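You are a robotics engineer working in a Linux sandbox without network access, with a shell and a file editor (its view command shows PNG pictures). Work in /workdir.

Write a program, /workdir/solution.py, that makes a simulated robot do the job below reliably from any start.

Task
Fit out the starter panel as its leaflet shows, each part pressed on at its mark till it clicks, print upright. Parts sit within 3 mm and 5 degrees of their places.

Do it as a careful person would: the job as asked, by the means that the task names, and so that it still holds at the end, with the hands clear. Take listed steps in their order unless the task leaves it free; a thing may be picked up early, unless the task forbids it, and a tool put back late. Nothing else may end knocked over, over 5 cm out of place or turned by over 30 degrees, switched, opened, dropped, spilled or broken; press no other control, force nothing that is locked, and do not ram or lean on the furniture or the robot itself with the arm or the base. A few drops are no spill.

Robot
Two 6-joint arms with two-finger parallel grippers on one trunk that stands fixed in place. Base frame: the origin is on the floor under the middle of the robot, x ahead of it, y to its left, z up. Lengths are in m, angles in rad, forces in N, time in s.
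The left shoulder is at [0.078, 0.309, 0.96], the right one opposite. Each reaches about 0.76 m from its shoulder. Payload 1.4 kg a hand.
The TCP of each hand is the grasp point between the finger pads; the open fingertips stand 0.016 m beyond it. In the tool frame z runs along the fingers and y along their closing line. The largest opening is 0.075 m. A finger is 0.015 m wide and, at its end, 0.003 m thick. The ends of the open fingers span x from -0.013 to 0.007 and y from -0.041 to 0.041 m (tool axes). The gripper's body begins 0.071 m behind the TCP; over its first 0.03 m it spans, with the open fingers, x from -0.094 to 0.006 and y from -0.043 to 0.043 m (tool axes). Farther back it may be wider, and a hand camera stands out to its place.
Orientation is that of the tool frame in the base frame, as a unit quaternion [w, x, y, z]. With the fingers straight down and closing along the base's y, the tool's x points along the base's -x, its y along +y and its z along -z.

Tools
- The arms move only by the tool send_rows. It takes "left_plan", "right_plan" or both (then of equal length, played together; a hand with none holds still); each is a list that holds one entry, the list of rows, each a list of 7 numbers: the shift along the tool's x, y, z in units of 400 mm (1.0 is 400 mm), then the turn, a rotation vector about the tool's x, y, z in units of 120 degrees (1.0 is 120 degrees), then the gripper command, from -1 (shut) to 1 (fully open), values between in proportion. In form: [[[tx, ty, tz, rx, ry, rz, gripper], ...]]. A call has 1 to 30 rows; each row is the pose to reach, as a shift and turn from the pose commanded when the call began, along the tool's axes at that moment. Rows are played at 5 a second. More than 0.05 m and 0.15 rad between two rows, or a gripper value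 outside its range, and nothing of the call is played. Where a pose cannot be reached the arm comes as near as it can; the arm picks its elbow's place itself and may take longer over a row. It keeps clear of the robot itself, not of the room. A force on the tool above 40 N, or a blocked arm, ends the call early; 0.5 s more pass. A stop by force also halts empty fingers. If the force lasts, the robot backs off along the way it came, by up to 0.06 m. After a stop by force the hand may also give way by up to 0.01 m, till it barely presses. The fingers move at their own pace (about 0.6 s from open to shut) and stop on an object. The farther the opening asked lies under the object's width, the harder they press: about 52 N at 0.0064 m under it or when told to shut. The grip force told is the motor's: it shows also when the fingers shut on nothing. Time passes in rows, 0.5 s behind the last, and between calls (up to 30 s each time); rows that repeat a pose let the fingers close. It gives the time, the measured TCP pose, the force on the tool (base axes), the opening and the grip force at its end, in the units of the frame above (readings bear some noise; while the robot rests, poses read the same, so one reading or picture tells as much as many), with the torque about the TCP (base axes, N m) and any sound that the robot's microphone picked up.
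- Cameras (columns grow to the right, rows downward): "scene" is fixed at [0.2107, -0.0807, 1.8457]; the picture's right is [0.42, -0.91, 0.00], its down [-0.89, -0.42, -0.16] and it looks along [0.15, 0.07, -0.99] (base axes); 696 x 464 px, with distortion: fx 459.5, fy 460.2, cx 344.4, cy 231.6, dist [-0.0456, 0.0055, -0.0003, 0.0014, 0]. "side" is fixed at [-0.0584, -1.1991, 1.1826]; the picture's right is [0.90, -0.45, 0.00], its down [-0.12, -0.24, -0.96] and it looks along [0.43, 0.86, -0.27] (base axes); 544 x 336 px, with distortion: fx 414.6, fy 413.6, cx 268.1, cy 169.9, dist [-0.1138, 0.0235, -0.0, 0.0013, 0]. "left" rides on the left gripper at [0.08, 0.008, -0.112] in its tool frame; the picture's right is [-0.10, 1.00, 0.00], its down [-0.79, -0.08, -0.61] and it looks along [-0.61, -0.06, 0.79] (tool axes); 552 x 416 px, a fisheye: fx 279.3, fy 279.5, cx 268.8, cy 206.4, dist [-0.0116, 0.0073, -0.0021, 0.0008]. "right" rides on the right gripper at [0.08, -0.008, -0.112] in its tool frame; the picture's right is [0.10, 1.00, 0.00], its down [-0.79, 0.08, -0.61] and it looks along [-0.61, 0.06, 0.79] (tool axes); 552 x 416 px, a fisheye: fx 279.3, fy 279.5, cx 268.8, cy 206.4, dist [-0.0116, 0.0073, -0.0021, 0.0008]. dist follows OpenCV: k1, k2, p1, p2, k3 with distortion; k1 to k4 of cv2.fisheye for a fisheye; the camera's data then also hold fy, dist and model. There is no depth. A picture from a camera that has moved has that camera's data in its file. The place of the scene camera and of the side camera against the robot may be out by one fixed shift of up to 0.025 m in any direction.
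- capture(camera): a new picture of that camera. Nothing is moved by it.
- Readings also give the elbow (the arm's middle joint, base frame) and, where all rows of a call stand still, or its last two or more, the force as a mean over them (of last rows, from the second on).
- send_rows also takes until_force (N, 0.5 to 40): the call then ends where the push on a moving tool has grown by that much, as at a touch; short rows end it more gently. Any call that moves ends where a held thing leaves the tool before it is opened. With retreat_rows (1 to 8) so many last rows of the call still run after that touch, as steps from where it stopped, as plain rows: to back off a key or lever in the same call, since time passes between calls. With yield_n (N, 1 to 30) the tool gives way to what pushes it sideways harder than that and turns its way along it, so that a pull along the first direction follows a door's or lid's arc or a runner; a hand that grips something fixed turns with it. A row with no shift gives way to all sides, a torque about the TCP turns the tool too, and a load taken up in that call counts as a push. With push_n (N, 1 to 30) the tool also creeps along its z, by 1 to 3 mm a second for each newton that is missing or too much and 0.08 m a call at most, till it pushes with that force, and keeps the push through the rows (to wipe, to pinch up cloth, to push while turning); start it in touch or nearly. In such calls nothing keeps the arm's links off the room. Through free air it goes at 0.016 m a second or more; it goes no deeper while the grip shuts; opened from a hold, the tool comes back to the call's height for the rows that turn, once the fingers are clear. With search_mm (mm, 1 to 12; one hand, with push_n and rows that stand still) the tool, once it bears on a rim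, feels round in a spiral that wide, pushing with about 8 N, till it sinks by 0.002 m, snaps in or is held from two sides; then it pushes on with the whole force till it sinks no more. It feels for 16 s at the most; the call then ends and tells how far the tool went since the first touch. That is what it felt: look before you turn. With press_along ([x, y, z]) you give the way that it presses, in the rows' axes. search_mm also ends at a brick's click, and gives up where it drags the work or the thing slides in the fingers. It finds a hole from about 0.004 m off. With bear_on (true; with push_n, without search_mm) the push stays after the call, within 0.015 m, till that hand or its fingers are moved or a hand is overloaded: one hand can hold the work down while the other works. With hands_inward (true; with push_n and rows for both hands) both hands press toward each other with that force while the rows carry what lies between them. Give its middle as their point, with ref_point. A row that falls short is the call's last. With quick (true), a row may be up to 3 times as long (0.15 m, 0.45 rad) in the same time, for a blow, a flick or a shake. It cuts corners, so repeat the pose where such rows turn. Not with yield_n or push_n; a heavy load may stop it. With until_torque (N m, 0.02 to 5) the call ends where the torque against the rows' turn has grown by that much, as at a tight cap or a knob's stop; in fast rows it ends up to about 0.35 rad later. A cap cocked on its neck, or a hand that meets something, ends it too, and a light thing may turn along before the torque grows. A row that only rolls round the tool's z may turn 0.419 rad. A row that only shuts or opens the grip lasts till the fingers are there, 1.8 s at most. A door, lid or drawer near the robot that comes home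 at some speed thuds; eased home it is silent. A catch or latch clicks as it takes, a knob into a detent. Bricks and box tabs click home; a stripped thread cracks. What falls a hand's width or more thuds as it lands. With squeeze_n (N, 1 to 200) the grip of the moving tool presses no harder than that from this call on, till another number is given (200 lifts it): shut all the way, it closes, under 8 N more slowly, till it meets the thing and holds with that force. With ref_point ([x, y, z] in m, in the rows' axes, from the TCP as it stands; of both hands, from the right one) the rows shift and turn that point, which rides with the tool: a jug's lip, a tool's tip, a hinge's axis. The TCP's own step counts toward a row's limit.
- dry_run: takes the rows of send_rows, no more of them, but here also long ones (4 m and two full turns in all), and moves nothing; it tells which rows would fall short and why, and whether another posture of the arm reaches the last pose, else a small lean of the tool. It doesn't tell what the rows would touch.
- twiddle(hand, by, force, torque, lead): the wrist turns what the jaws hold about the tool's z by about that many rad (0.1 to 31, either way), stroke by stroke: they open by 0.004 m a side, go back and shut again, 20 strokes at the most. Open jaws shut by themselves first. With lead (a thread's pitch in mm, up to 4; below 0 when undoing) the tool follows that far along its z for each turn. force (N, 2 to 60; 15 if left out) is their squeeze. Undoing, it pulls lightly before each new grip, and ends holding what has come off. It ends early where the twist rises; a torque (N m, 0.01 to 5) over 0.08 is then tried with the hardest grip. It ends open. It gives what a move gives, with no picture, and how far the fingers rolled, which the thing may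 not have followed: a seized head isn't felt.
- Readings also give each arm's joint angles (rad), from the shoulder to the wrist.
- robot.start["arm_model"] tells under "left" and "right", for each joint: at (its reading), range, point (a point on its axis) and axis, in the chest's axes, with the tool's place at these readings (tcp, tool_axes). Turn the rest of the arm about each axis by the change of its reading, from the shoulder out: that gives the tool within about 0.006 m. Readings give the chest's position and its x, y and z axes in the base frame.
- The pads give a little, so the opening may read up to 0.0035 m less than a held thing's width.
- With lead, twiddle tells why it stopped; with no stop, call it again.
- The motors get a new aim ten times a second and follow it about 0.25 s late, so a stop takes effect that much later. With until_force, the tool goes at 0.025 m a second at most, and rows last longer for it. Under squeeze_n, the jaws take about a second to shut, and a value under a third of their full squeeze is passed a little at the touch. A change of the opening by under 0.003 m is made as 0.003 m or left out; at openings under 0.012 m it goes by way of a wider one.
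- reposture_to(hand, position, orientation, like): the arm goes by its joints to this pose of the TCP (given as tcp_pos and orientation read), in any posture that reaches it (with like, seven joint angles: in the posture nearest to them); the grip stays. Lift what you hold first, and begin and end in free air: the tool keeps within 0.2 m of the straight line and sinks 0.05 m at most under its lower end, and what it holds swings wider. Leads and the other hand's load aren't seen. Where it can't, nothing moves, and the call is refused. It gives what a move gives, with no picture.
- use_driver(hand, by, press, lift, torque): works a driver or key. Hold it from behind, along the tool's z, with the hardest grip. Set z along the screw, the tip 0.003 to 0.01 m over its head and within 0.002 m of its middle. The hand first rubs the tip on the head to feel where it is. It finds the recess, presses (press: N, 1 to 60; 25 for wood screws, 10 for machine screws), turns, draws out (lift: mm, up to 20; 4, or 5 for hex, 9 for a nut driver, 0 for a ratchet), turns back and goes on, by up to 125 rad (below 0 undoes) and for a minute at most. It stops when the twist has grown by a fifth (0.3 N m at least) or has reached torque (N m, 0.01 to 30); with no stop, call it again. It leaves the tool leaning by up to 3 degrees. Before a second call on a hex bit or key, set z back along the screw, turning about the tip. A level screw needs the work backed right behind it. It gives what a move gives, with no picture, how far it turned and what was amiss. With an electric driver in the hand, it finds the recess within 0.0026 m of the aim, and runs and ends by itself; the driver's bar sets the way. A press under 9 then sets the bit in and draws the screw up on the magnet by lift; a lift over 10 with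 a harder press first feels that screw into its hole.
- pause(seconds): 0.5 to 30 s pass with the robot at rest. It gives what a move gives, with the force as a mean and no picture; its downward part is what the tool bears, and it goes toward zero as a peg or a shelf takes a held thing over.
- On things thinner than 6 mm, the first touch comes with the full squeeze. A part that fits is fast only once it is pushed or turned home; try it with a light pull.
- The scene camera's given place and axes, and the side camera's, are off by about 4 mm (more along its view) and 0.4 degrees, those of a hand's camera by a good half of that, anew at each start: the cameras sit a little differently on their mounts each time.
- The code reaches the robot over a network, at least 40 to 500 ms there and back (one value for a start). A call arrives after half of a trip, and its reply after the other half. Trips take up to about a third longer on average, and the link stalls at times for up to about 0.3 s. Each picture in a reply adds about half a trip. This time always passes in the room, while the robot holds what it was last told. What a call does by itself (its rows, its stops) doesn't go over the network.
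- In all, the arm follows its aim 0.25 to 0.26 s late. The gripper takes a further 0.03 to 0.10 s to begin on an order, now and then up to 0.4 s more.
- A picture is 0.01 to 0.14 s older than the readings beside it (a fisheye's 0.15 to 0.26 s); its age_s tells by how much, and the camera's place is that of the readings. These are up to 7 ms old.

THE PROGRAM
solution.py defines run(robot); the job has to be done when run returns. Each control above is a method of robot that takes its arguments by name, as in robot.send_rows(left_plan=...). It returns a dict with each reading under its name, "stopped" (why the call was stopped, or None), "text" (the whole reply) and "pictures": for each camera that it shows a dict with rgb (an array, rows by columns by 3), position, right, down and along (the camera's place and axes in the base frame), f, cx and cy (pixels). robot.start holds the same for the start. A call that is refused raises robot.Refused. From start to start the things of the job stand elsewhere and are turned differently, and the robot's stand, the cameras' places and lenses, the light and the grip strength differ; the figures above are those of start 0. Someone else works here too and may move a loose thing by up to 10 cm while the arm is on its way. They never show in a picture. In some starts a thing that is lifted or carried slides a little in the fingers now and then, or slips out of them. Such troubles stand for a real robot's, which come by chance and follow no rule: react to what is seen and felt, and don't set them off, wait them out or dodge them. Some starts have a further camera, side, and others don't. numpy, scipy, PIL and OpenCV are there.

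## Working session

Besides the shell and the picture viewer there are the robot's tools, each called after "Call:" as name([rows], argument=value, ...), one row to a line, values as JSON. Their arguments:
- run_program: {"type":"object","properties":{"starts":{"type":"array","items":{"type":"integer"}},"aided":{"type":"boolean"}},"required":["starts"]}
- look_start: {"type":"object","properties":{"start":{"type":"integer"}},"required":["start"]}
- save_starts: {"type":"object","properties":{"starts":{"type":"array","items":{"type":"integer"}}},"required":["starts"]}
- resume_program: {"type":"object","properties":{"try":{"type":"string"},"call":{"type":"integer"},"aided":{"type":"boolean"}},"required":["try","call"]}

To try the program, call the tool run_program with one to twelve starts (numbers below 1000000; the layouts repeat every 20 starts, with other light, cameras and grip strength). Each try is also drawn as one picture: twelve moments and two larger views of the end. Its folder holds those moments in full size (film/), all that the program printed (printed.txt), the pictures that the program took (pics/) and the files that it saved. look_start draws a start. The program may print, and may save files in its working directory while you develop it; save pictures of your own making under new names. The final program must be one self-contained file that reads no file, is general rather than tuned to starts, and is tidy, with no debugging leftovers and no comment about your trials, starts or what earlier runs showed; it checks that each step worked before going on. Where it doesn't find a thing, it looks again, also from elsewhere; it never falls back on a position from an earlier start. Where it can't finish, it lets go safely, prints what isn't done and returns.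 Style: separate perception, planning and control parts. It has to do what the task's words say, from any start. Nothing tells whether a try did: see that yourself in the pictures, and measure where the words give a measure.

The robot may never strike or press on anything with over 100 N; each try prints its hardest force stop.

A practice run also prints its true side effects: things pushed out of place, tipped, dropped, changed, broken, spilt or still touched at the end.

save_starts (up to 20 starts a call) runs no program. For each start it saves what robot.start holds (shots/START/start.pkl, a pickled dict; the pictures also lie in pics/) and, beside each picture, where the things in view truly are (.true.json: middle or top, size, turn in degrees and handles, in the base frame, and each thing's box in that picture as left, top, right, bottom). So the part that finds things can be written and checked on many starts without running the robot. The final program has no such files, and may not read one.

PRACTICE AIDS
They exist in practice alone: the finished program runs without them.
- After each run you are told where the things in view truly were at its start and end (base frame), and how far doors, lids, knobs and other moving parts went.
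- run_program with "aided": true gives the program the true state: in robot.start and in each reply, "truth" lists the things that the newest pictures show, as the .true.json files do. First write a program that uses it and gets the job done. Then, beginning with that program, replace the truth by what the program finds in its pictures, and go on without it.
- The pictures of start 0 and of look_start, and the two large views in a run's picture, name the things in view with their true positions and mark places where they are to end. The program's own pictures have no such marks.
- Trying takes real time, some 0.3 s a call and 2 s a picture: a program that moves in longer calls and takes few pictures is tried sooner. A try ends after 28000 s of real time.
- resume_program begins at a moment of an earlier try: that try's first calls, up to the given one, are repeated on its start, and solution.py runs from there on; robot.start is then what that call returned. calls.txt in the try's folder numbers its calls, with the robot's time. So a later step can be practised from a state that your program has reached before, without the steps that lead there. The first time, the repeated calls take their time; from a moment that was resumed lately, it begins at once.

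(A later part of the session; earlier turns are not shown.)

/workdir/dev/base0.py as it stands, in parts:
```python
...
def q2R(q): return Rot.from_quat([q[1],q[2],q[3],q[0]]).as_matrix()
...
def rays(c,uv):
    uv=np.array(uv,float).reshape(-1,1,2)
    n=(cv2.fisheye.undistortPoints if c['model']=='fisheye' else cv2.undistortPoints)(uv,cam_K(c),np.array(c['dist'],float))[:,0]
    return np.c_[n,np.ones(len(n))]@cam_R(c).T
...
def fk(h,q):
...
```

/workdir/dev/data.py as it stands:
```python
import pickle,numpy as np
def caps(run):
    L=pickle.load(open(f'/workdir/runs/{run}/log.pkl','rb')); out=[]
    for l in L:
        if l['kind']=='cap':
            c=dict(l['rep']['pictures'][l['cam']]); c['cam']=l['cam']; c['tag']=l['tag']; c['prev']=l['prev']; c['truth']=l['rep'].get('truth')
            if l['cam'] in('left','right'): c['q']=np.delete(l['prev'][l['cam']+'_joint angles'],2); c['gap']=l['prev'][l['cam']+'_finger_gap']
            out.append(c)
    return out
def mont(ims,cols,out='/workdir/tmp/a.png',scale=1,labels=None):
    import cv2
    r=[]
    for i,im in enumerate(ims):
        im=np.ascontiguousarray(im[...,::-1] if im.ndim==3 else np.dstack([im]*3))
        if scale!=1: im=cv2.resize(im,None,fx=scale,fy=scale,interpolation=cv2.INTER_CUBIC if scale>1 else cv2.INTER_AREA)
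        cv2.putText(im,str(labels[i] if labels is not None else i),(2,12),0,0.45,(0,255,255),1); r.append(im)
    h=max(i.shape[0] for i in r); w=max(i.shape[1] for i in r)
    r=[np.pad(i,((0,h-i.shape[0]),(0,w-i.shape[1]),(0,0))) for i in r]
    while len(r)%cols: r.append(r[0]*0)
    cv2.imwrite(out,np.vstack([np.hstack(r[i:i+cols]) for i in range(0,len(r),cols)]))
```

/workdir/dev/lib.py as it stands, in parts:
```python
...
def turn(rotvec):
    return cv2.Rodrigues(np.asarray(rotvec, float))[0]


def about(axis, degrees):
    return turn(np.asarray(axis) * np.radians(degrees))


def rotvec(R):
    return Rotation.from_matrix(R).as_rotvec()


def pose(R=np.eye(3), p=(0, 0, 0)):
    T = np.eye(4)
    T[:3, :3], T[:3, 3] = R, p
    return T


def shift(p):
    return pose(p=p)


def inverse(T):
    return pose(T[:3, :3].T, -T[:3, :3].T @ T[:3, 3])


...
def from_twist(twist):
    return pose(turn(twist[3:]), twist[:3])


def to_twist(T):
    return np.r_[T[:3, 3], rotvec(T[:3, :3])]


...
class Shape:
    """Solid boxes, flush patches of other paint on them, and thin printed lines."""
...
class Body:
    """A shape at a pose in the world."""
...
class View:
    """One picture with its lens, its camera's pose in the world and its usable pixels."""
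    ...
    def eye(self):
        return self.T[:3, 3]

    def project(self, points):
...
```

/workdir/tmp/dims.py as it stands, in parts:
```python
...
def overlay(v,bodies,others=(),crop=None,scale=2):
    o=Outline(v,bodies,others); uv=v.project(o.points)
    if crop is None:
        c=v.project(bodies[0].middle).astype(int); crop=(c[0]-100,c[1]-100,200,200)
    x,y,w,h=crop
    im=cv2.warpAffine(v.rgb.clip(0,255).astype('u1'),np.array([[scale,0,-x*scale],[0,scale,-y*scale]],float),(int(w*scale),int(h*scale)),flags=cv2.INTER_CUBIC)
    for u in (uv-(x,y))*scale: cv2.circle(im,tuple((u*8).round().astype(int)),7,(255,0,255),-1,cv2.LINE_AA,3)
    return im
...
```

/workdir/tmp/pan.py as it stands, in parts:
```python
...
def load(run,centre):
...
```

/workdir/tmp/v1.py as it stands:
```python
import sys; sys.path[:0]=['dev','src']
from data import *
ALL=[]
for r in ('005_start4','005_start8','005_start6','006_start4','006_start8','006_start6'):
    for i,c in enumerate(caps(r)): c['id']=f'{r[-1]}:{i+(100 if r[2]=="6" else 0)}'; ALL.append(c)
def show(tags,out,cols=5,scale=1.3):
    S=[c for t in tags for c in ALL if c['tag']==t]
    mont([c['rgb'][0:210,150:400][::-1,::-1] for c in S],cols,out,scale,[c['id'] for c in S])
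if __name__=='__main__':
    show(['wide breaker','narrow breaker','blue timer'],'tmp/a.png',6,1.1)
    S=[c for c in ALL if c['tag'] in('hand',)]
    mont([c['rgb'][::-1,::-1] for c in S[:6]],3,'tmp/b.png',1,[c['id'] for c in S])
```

```bash
cd /workdir && cat dev/e2.py | head -60; python - <<'E'
import pickle,collections
for r in('004_start4','004_start13'):
    L=pickle.load(open(f'/workdir/runs/{r}/log.pkl','rb')); print(collections.Counter((l['kind'],l['tag']) for l in L))
E
```

```text
def poses(h,C,rng,n):
    out=[]
    while len(out)<n:
        R=rv([*rng.normal(0,.35,2),0])@Rz(rng.uniform(-130,130))@DOWN
        if R[2,2]>-.75: continue
        look=R@np.array([-.4,0,.92]); 
        if look[2]>-.6: continue
        cam=C+[*rng.uniform(-.05,.05,2),0]-look*rng.uniform(.2,.36)
        p=cam-R@[.08,0,-.112]
        q=ik(h,p,R)
        if q is None or (q<LO+.08).any() or (q>HI-.08).any() or q[2]<.55 or p[2]<.87 or p[0]>C[0]+.08: continue
        out.append(q)
    order=[out.pop(int(np.argmin([abs(q[5]) for q in out])))]
    while out: order.append(out.pop(int(np.argmin([np.linalg.norm(q-order[-1]) for q in out]))))
    return order
def run(robot):
    A={h:Arm(robot,h) for h in ('left','right')}
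    rng=np.random.default_rng(0)
    nb=[t for t in robot.start['truth'] if t['name']=='narrow breaker']
    C=np.array([np.mean([t['centre'][0] for t in nb])+.002,nb[0]['centre'][1]-.325,.73])
    try:
        park=np.array([-.9,.1,1.6,1.3,1.57,0])
        for h in A: jmove(A[h],park)
        A['left'].snap('scene')
        for h in A:
            a=A[h]
            for i,q in enumerate(poses(h,C,rng,30)):
                jmove(a,q,hold=2,quiet=True,tag='big'); a.snap()
                if i%10==0:
                    for k in range(2):
                        r=robot.pause(seconds=3); a.last=r; LOG.append(dict(kind='pause',h=h,rep=r)); print('pause',((qm(a)-q)*1000).round(0),r[h+'_tcp_pos'])
                if i==15:
                    for k in (1,2,3,4,5,6,5,4,3,2,1,0,-1,-2,-3,-4,-5,-6,-5,-4,-3,-2,-1,0,1,2,3,4):
                        jmove(a,q+k*.008,tag='ramp%d'%k); a.snap(tag='ramp')
            jmove(a,park)
    finally: save()Traceback (most recent call last):
  File "<stdin>", line 3, in <module>
    self.update(iterable, **kwds)
    ~~~~~~~~~~~^^^^^^^^^^^^^^^^^^
    _count_elements(self, iterable)
    ~~~~~~~~~~~~~~~^^^^^^^^^^^^^^^^
  File "<stdin>", line 3, in <genexpr>
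KeyError: 'tag'
```

View /workdir/tmp/a.png

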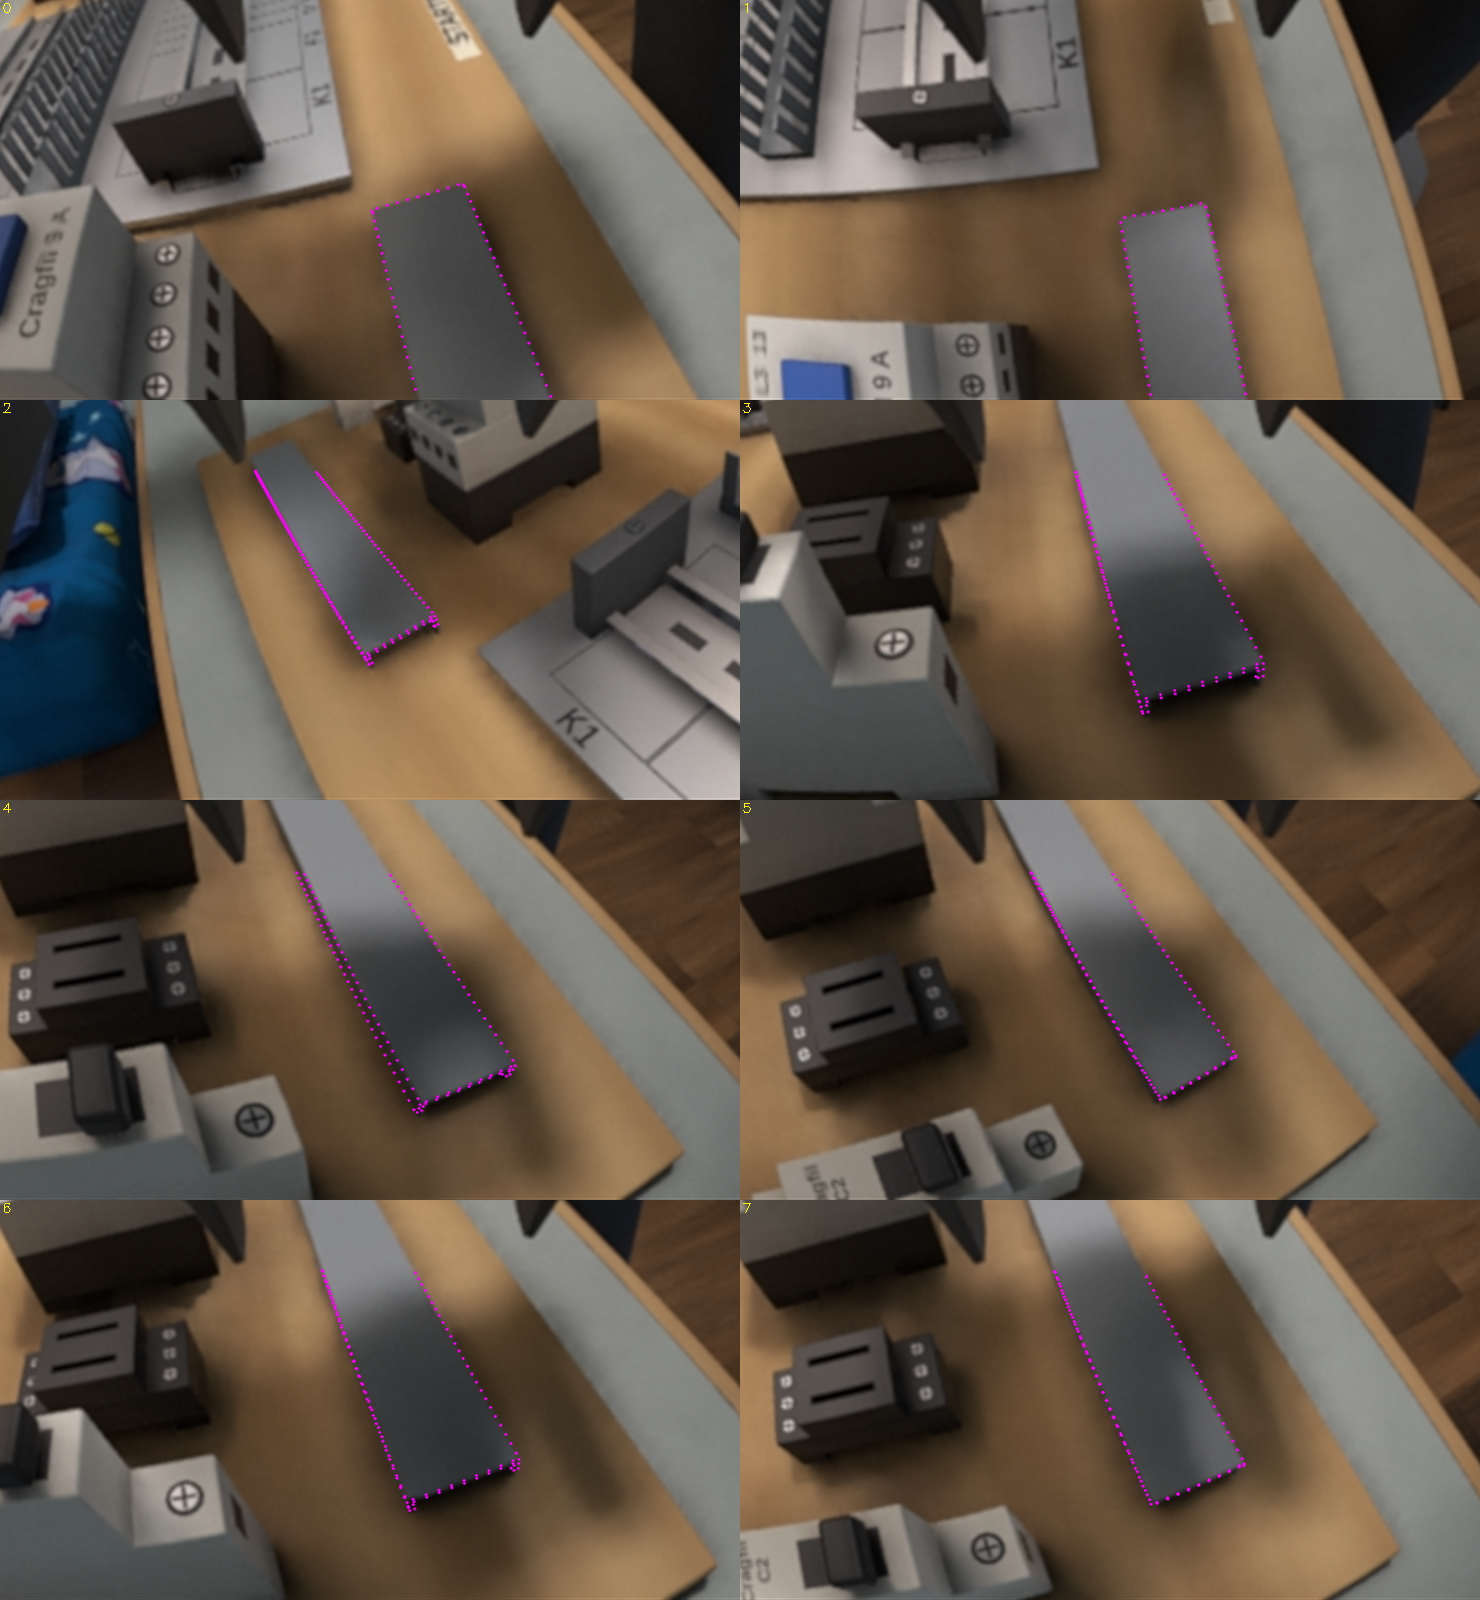

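```bash
cd /workdir && export OPENBLAS_NUM_THREADS=1 && cat > tmp/ramp.py <<'E'
import sys; sys.path[:0]=['dev','tmp']
from lib import *
import base0,pickle
np.set_printoptions(suppress=True,linewidth=250,precision=2)
def FK(h,q): p,R=base0.fk(h,q); return pose(R,p)
def jac(h,q):
    T=FK(h,q); return np.array([np.r_[(FK(h,q+e*1e-6)[:3,3]-T[:3,3]),rotvec(FK(h,q+e*1e-6)[:3,:3]@T[:3,:3].T)]/1e-6 for e in np.eye(6)]).T
_,A=pickle.load(open('tmp/pan.pkl','rb'))
cen={'004_start4':(.4,0),'004_start13':(.45,-.05),'004_start16':(.5,0)}
for r,h in(('004_start4','left'),('004_start13','right'),('004_start16','left')):
    L=[l for l in pickle.load(open(f'runs/{r}/log.pkl','rb')) if l['kind']=='jmove' and l['h']==h]
    R=[l for l in L if l['tag'][:4]=='ramp']
    C=np.array([l['qs'][-1] for l in R]); Q=np.array([np.delete(l['rep'][l['h']+'_joint angles'],2) for l in R]); print(r,h)
    f=lambda a:' '.join('%4d'%round(x) for x in a)
    print('cmd',f((C-C[11])[:,1]*1000))
    for i in range(6): print(' q%d'%(i+1),f((Q-C[11])[:,i]*1000))
    TA=np.array([jac(h,q).T@np.r_[l['rep'][h+'_wrist_force'],l['rep'][h+'_wrist_torque']] for q,l in zip(Q,R)])
    for i in range(6): print(' t%d'%(i+1),f(TA[:,i]*100))
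    W=pose(about(Z,-90),[*cen[r],.733]); S=[c for c in A[r] if c['cam']==h and c['tag']=='ramp']
    M0=inverse(FK(h,S[0]['q']))@W@shift([0,0,-.004])@S[0]['T0']; E=[]
    for c in S:
        T=c['T'].copy(); T[2,3]-=.002; T[:3,3]*=.966; Tt=W@T@inverse(M0); Tk=FK(h,c['q'])
        E.append(np.linalg.solve(jac(h,c['q']),np.r_[Tt[:3,3]-Tk[:3,3],rotvec(Tt[:3,:3]@Tk[:3,:3].T)]))
    E=np.array(E); E-=E.mean(0)
    for i in range(6): print(' e%d'%(i+1),f(E[:,i]*1000))
E
python tmp/ramp.py
```

```text
004_start4 left
cmd    8   16   24   32   40   48   40   32   24   16    8    0   -8  -16  -24  -32  -40  -48  -40  -32  -24  -16   -8    0    8   16   24   32
 q1   -1    9   16   25   30   39   39   34   32   23   20    9    4   -6  -13  -18  -32  -38  -38  -32  -32  -25  -17   -6    1    9   15   27
 q2  -14   -7    6    7   20   25   27   27   25   25   25   23   23   23    9   -5   -8  -12  -14  -14  -14  -14  -14  -12  -12   -3    0    4
 q3   10    8   10   27   31   34   34   34   32   24   17    3    3  -13  -15  -15  -30  -37  -39  -32  -27  -27   -2   -2   -1   11   11   32
 q4   -6    2   15   18   25   34   37   36   36   32   18   15    6    6   -6  -20  -26  -29  -29  -33  -33  -24  -22  -10   -5    6   13   16
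 q5   -3    5   11   21   26   35   37   35   32   25   21   11    5   -5  -12  -17  -29  -36  -36  -36  -35  -29  -19  -10    0    9   11   21
 q6    8   10   15   25   29   39   39   39   36   27   22    8    3   -4  -11  -18  -29  -34  -39  -38  -31  -22  -15   -8    3    8   15   29
 t1   -8  -43  -66  -45  -58  -64  -11   12  103   25   88   21   49   19   61   60  -16   13  -23  -58  -10  -77  -56    4   -1   24  -31   -5
 t2   53  -34  -64  -98  -83  -82   77   81   90  188    9  107  134  145  135  109   85  190   -8 -192 -122  -50  -64   15   -8   48  -77  -63
 t3  188   34    9  -60   -6  -43  195  206  110  244  -57   71   91   81   74    0  -37   98  -67 -359 -215  -56 -111   62   78  121   13  -18
 t4  198   64   53  -10   48    0  186  199   78  175  -74   16   24    3    4  -73 -104   -4  -80 -325 -191  -40  -97   66  102  115   67   18
 t5    6   13   18    4   16   15    8    6  -27    8  -29    4   -8    5  -11  -12    9   10    5    0  -16   20    8   -4   -1   -7    5   -6
 t6  -39  -14   -9   -4  -14   -3  -34  -27  -11  -27   17    1    1    4    2   16   25    5   18   58   30    2   14  -13  -23  -22  -16  -10
 e1   -3   -5   -7   -9   -5   -8   -3    2    4    8    6    4    8    9   10    7   12    9    5   -2   -2   -5   -3   -6   -8   -4   -7   -5
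 e2   -3   -7  -12   -5   -8   -7   -1   -3   -1   -3   -3    1    2    1   14   11    7    9    9    7    7    4    4    3   -3   -8   -7   -8
 e3    2    7    4   -6    8    0   -1    4    2   14    5    2   -1    5   -3   -1   -7   -5  -12  -10   -9   -3  -12   -5    5    3    5   12
 e4   -4   -8  -11   -6  -10   -6   -3   -5   -4   -4    4   -2    4    1   13   10   13   10   11   11   11    2    4    2   -9   -6  -11  -10
 e5   -5   -1   -2   -3   -1   -1    1    3    5    4    4    2    4    4    4    2    5    1    0   -2   -3   -5   -2   -2   -8   -2   -1   -2
 e6    1   -1   -3   -4   -2   -2    2    1    3    3    1    2    4    2    4    2    6    3    1   -1   -3   -3   -2    0   -6   -1   -3   -4
004_start13 right
cmd    8   16   24   32   40   48   40   32   24   16    8    0   -8  -16  -24  -32  -40  -48  -40  -32  -24  -16   -8    0    8   16   24   32
 q1    4    6   16   23   28   37   35   30   30   20   13    2   -3  -12  -20  -27  -34  -43  -41  -38  -34  -22  -15  -10   -1    9   18   27
 q2  -16   -2    1   13   17   38   36   36   34   34   33   31   22   -1   -2   -4  -14  -21  -23  -23  -21  -20  -20  -20  -14   -7   -1   13
 q3   20   22   19   27   27   31   33   33   33   33   27    3    3    1    1  -13  -18  -22  -23  -22  -23  -18  -16  -16   -9    5   15   19
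 q4    4    6    8   20   27   49   49   42   42   29   22   13    6  -19  -20  -22  -29  -40  -47  -43  -34  -33  -24  -10   -1    2    6   20
 q5   15   15   15   17   22   36   34   34   34   33   27   17   12    3   -7  -11  -20  -30  -32  -32  -32  -32  -23  -14   -7   -1    6   15
 q6  -10   -1   10   18   25   31   31   31   29   25   18    6   -1   -4  -17  -22  -27  -36  -36  -36  -36  -27  -18  -13   -6    4   15   18
 t1  -27   94    2   12  -58   37    1  -15   47   14   54   12    2  -77   -7   39   16   -3 -116   -6  -72 -118 -114  -20   -5  -75   -4   17
 t2  -38   71 -116   38 -114  -14  -57  -13  148  133  204  128  113  -61  101  154  150  140  -24   25  -83 -105 -102  -56  -96 -105 -115 -105
 t3   24  223  -48  114  -76   71  -13  -14  180  101  171   56   23 -170   40   99   89   89 -175   -3 -144 -146 -125  -28  -42  -69  -70  -29
 t4   53  191   18   92  -16   80   20   -5  105   32   62  -15  -40 -142  -13   17   10   18 -173  -22 -110 -100  -81   -1    9  -15   -9   29
 t5    7   21  -27   15  -16   -3  -15    2   42   42   52   29   32   -1   32   38   43   47   14   11  -12   -9   -6  -14  -24  -11  -33  -32
 t6   -9  -50  -14  -30  -11  -28   -7    0  -13    6   -3   13   19   42   15    6   12   11   39   -1    8   10    1   -9  -14   -8   -9  -20
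 e1   -2   -5    9   -4   -3   -5   -3    2    2    1    3    4    2    4    4    4    4    5    3    0   -3   -3   -3   -2   -3   -2   -5   -3
 e2    4    6 -183    3    0    1    3    3    5    4    6    9   10    8    9   13   12   12   11   12    9    7    8    7    7    4    4    3
 e3  -10  -12  338   -9   -6   -8   -9   -9   -9   -8  -12  -15  -14  -12  -12  -19  -16  -17  -18  -19  -16  -13  -16  -13  -15  -13   -9  -11
 e4    8    8 -256    6    5    7    6    7    6    5    7   10    9   10   10   14   13   16   16   16   11   10   11   10   10    9    7    8
 e5    1    0   18    0    0    0    1    1    1   -2    0   -1   -1   -1   -1   -2   -2   -2   -2   -2   -2   -1   -2   -1   -1    0    0    1
 e6    0   -3   12   -2   -2   -3   -2   -2   -1    1    0    1    0    1    3    2    0    2    0    0    0   -1   -2   -1   -1   -1   -1    0
004_start16 left
cmd    8   16   24   32   40   48   40   32   24   16    8    0   -8  -16  -24  -32  -40  -48  -40  -32  -24  -16   -8    0    8   16   24   32
 q1    5   11   17   24   33   44   40   38   33   23   16    9    2   -9  -16  -23  -33  -42  -38  -35  -26  -21  -14   -5    2   11   21   23
 q2  -13   -6    5   12   21   31   29   29   29   29   27   24   19   10    1   -9  -11  -23  -25  -23  -23  -23  -23  -20  -11    0    5   14
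 q3   26   26   26   26   30   35   37   37   37   31   30   19   12    3   -5  -11  -23  -26  -28  -28  -28  -28  -19  -12   -4   -2   14   21
 q4   16   16   16   17   21   35   37   37   37   35   26   17   12    5   -4  -16  -19  -26  -30  -30  -30  -30  -25  -18  -11    5   10   17
 q5    0    2    7   16   27   37   37   37   37   28   21   14    7   -8  -14  -17  -29  -40  -40  -40  -31  -26  -21  -10   -7    2   14   16
 q6   -3    4    9   21   25   33   35   33   33   26   19   14    9   -2  -12  -19  -23  -35  -37  -37  -33  -31  -24  -12   -9    7   14   18
 t1  -44  -60  -33  -34  -18  -26    3   32   28   19   40   46   10   55   43   32    8   45   35  -21  -58  -59  -27  -18  -77  -63  -50  -39
 t2   66   18   31 -107  -99 -106  -40   28   68  140  144  143  162  162  180  135  187  184   91   33  -66 -100  -84 -155 -101 -145 -131  -81
 t3  220  149  121  -83  -78  -86    1   87   76  174  152  108  155  154  137   97  151  152   52   -7 -123 -157 -105 -118  -85 -142 -117  -76
 t4  151  114   81  -28  -27  -29   17   57   38   87   67   32   63   63   42   32   53   55   10  -19  -72  -92  -56  -39  -34  -62  -44  -32
 t5   14   21   10    6    2    3   -4  -10   -7    0  -10  -13    4  -13  -12   -3    6   -9   -7    9   14   17    5   -1   22   19   16    9
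 t6  -37  -32  -26    0   -6   -3   -2   -8    1   -9   -1    4   -1    0    3    0    1   -1    2    0    2    3    3    2   -6    0   -3   -4
 e1  -26   23  -30   25  -30    2    9   11   17   18  -17   26  -16   42   30   31  -13   60  -21  -25  -27  -27  -27  -27  -29  -29   28   22
 e2   13  -32   15  -21   15  -14   -5   -6   -7  -10   24  -18   24  -21  -17  -18   18  -34   21   20   18   18   18   16   18   13  -29  -21
 e3  -34   57  -38   39  -41   17   13   15   15   27  -43   48  -36   56   43   44  -29   69  -36  -39  -34  -35  -42  -40  -46  -38   48   40
 e4   30  -51   35  -36   32  -24  -17  -18  -17  -22   42  -37   38  -43  -29  -31   30  -50   33   36   32   32   30   31   35   26  -45  -41
 e5  -40   45  -40   47  -39   13   17   17   19   26  -35   35  -33   59   39   40  -31   82  -38  -40  -40  -41  -38  -39  -39  -39   52   41
 e6  -20   18  -20   24  -20    4    8   11   15   16  -12   12  -13   29   17   16  -13   27  -15  -15  -18  -17  -19  -18  -18  -22   27   18
```

```bash
cd /workdir && export OPENBLAS_NUM_THREADS=1 && cat > tmp/fin.py <<'E'
import sys; sys.path[:0]=['dev','tmp']
from dims3 import *
from v1 import ALL
S=[c for c in ALL if c['tag']=='own']
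print([(c['id'],c['gap']) for c in S])
C=[c for c in ALL if c['id'][0]=='8' and c['cam']=='left' and c['gap']>.07]
comp=np.percentile([c['rgb'] for c in C],80,axis=0).astype('u1')
g=lambda im:((im/255.)**.6*255).astype('u1')
mont([g(comp[140:,60:500])]+[g(S[i]['rgb'][140:,60:500]) for i in(2,3,4)],2,scale=2)
E
python tmp/fin.py
```

```text
[('6:16', 0.0751), ('6:18', 0.0751), ('6:20', 0.0751), ('6:22', 0.04), ('6:24', 0.0), ('6:26', 0.0), ('6:28', 0.04)]
```

View /workdir/tmp/a.png

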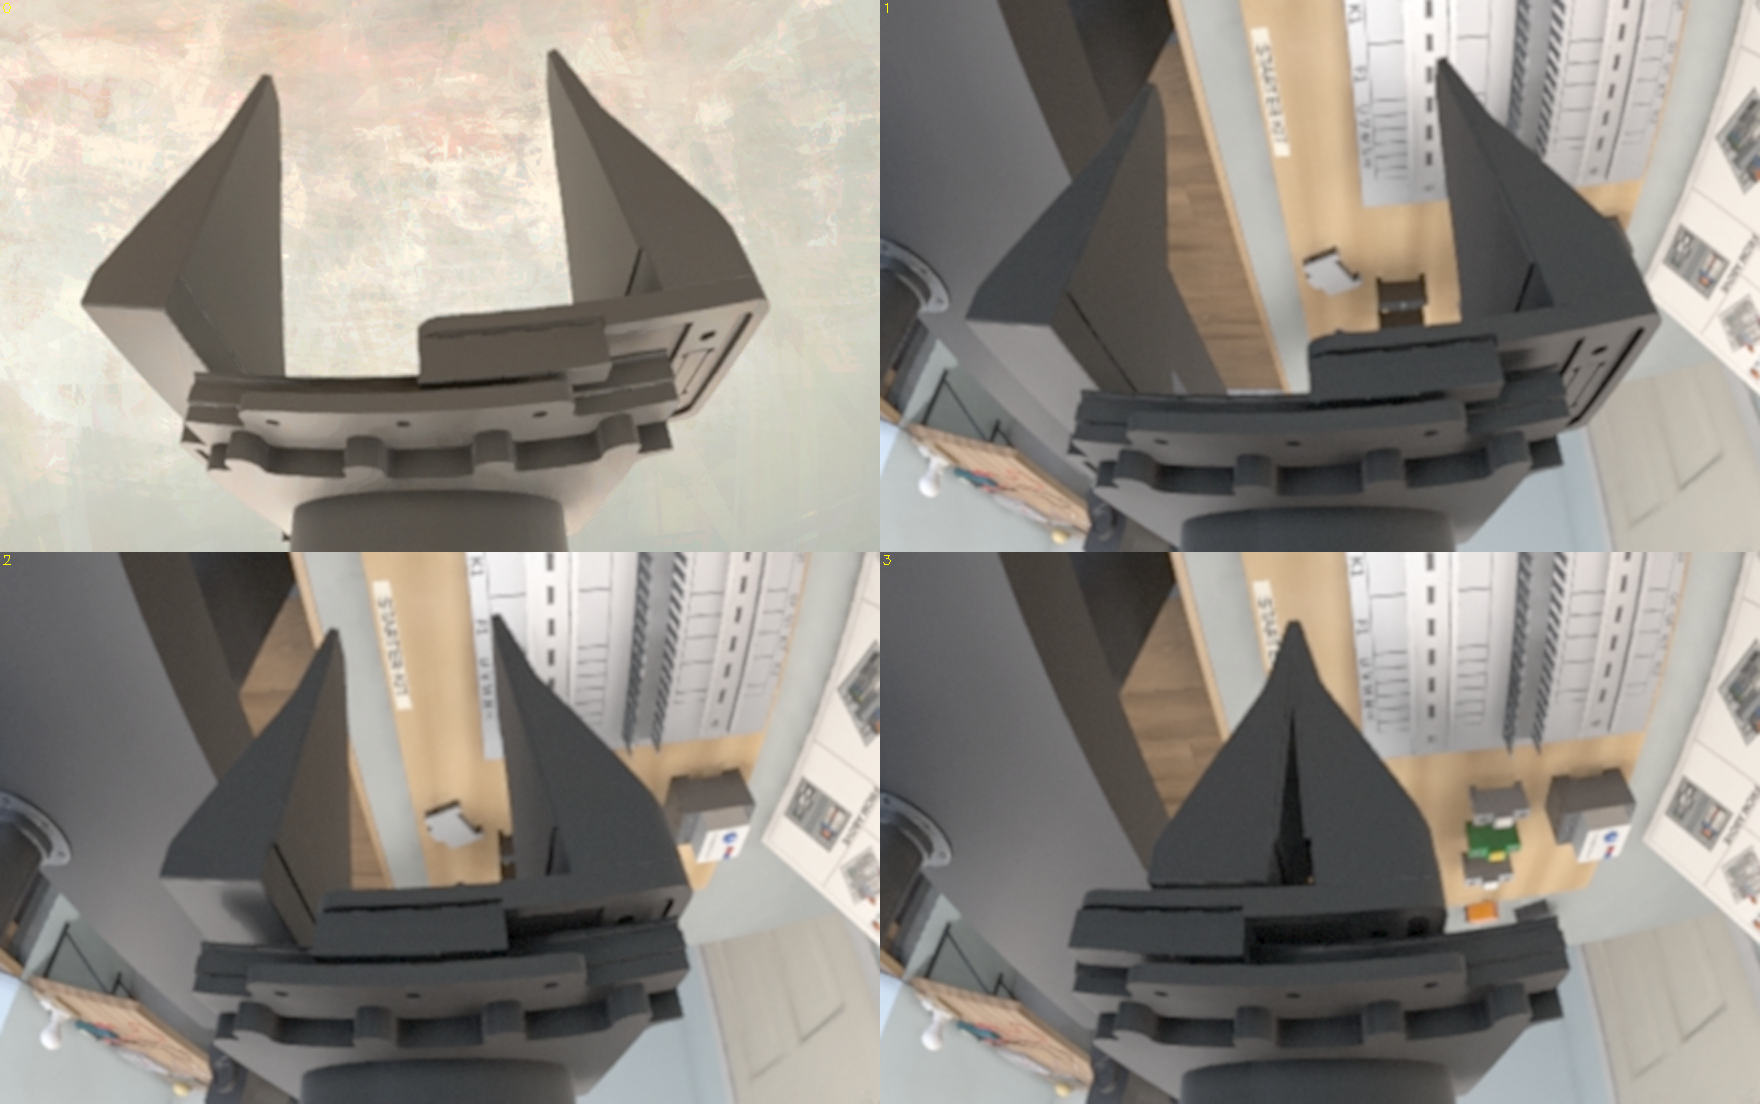

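```bash
cd /workdir && export OPENBLAS_NUM_THREADS=1 && cat > tmp/fin2.py <<'E'
import sys; sys.path[:0]=['dev','tmp']
from dims3 import *
import base0
np.set_printoptions(suppress=True,linewidth=250,precision=1)
def FK(h,q): p,R=base0.fk(h,q); return pose(R,p)
def mount(c):
    h=c['cam']; T=pose(base0.q2R(c['prev'][h+'_orientation']),c['prev'][h+'_tcp_pos'])
    return inverse(T)@pose(turn(rotvec(np.c_[c['right'],c['down'],c['along']])),c['position'])
for r in('004_start4','004_start13','004_start16','005_start4','005_start6','005_start8'):
    A=caps(r)
    for h in HANDS:
        C=[c for c in A if c['cam']==h and c['gap']>.07 and c['tag']!='ramp']
        if len(C)<5: continue
        M=from_twist(np.mean([to_twist(mount(c)) for c in C],0))
        comp=np.percentile([c['rgb'][130:230].max(2) for c in C[:30]],80,axis=0); v=View(C[0],M)
        def on(uv,x=.006): d=v.rays(uv); return (v.eye+d*((x-v.eye[0])/d[:,:1]))*1000
        if r=='005_start8' and h=='left':
            print(on(np.array([(268,76),(232,135),(92,278),(83,302),(166,308),(553,50),(604,112),(725,215),(767,298),(660,293),(420,322),(420,378),(285,377),(195,373),(670,352)])/2+(60,140)))
        tips=[]
        for s in(-1,1):
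            u,w=v.project(np.array([.004,s*.039,.016])).round().astype(int); w-=130
            win=cv2.resize(comp[w-20:w+20,u-20:u+20],None,fx=4,fy=4); lo,hi=np.percentile(win,[3,70]); dark=win<(lo+hi)/2
            top=np.flatnonzero(dark.any(1))[0]; yy,xx=np.nonzero(dark[:top+16]); tips.append([(xx.mean()+.5)/4-.5+u-20,(yy.mean()+.5)/4-.5+w+110])
        d=v.rays(tips); t=0.078/(d[1,1]/d[1,2]-d[0,1]/d[0,2]); P=v.eye+d/d[:,2:]*t
        print(r,h,len(C),(to_twist(M)*1000).round(1),np.ravel(tips),P.ravel()*1000)
E
python tmp/fin2.py
```

```text
004_start4 left 30 [  80.6    8.8 -111.9 -495.8 -547.2 1600.9] [194.4 178.9 336.5 166.4] [  4.9 -40.1  16.5   5.2  37.9  16.5]
004_start4 right 30 [  79.2   -8.5 -111.2 -532.9 -483.1 1415.1] [194.2 164.6 340.4 177.3] [  6.5 -40.6  14.2   6.2  37.4  14.2]
004_start13 left 30 [  80.6    8.7 -111.9 -495.4 -548.5 1601.7] [194.1 177.9 338.7 165.1] [  6.8 -39.6  14.5   7.1  38.4  14.5]
004_start13 right 30 [  79.1   -8.6 -111.2 -532.5 -484.1 1416.2] [200.  165.1 340.6 177.8] [  3.4 -38.9  19.1   2.9  39.1  19.1]
004_start16 left 30 [  80.6    8.8 -111.9 -496.2 -547.5 1602.1] [196.9 176.6 342.2 163.8] [  7.5 -37.6  14.4   7.7  40.4  14.4]
004_start16 right 30 [  79.2   -8.5 -111.2 -533.5 -483.8 1415.7] [195.3 163.9 342.2 176.9] [  7.1 -39.9  13.6   6.7  38.1  13.6]
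005_start4 left 12 [  80.5    8.8 -112.  -496.8 -546.  1602.3] [194.5 178.8 336.6 166.4] [  5.  -39.8  16.5   5.1  38.2  16.5]
005_start4 right 23 [  79.3   -8.5 -111.1 -533.6 -484.1 1414.8] [194.1 164.8 340.4 177.3] [  6.3 -40.7  14.    6.2  37.3  14. ]
005_start6 right 22 [  78.7   -9.2 -110.6 -540.4 -482.2 1408.8] [194.  169.6 343.3 182.2] [  4.7 -39.6  10.2   5.   38.4  10.2]
[[  6.  -39.9  15.5]
 [  6.  -43.3 -10.4]
 [  6.  -63.8 -54.2]
 [  6.  -63.4 -60.3]
 [  6.  -43.7 -60.5]
 [  6.   37.7  16.5]
 [  6.   43.9 -12.7]
 [  6.   59.6 -47.6]
 [  6.   60.1 -67.5]
 [  6.   41.1 -62.7]
 [  6.    1.8 -63.6]
 [  6.    1.8 -73.6]
 [  6.  -18.9 -73.2]
 [  6.  -34.3 -73.3]
 [  6.   39.7 -73.9]]
005_start8 left 26 [  80.6    8.7 -111.9 -496.6 -548.  1600.9] [192.4 178.8 336.8 166.6] [  6.2 -40.5  14.4   6.2  37.5  14.4]
005_start8 right 40 [  79.2   -8.5 -111.2 -533.7 -483.9 1414.7] [193.8 167.4 339.3 180.3] [  4.8 -40.8  13.9   4.3  37.2  13.9]
```

```bash
cd /workdir && export OPENBLAS_NUM_THREADS=1 && cat > tmp/beam.py <<'E'
import sys; sys.path[:0]=['dev','tmp']
from dims3 import *
np.set_printoptions(suppress=True,linewidth=250,precision=3)
s=pickle.load(open('shots/0/start.pkl','rb')); ims=[]
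b=Body(Shape([box('black',(-130,160),(-440,440),(853,893))],spacing=.01),np.eye(4))
c=s['pictures']['scene']; v=View(c,pose(turn(rotvec(np.c_[c['right'],c['down'],c['along']])),c['position']))
d=v.rays([(492,405),(150,252),(113,350),(300,317)]); print(v.eye+d*((.893-v.eye[2])/d[:,2:]))
for k in range(20):
    s=pickle.load(open(f'shots/{k}/start.pkl','rb'))
    for n in('scene','side'):
        if n in s['pictures'] and (n=='side' or k==0):
            c=s['pictures'][n]; v=View(c,pose(turn(rotvec(np.c_[c['right'],c['down'],c['along']])),c['position'])); v.rgb=255*(v.rgb/255)**.6
            try: ims.append(overlay(v,[b],crop=(0,0,544,336) if n=='side' else (50,128,544,336),scale=1.5))
            except Exception as e: print(e)
mont(ims[:6],2)
E
python tmp/beam.py
```

```text
[[ 0.158 -0.43   0.893]
 [ 0.139  0.338  0.893]
 [-0.072  0.311  0.893]
 [ 0.153 -0.007  0.893]]
```

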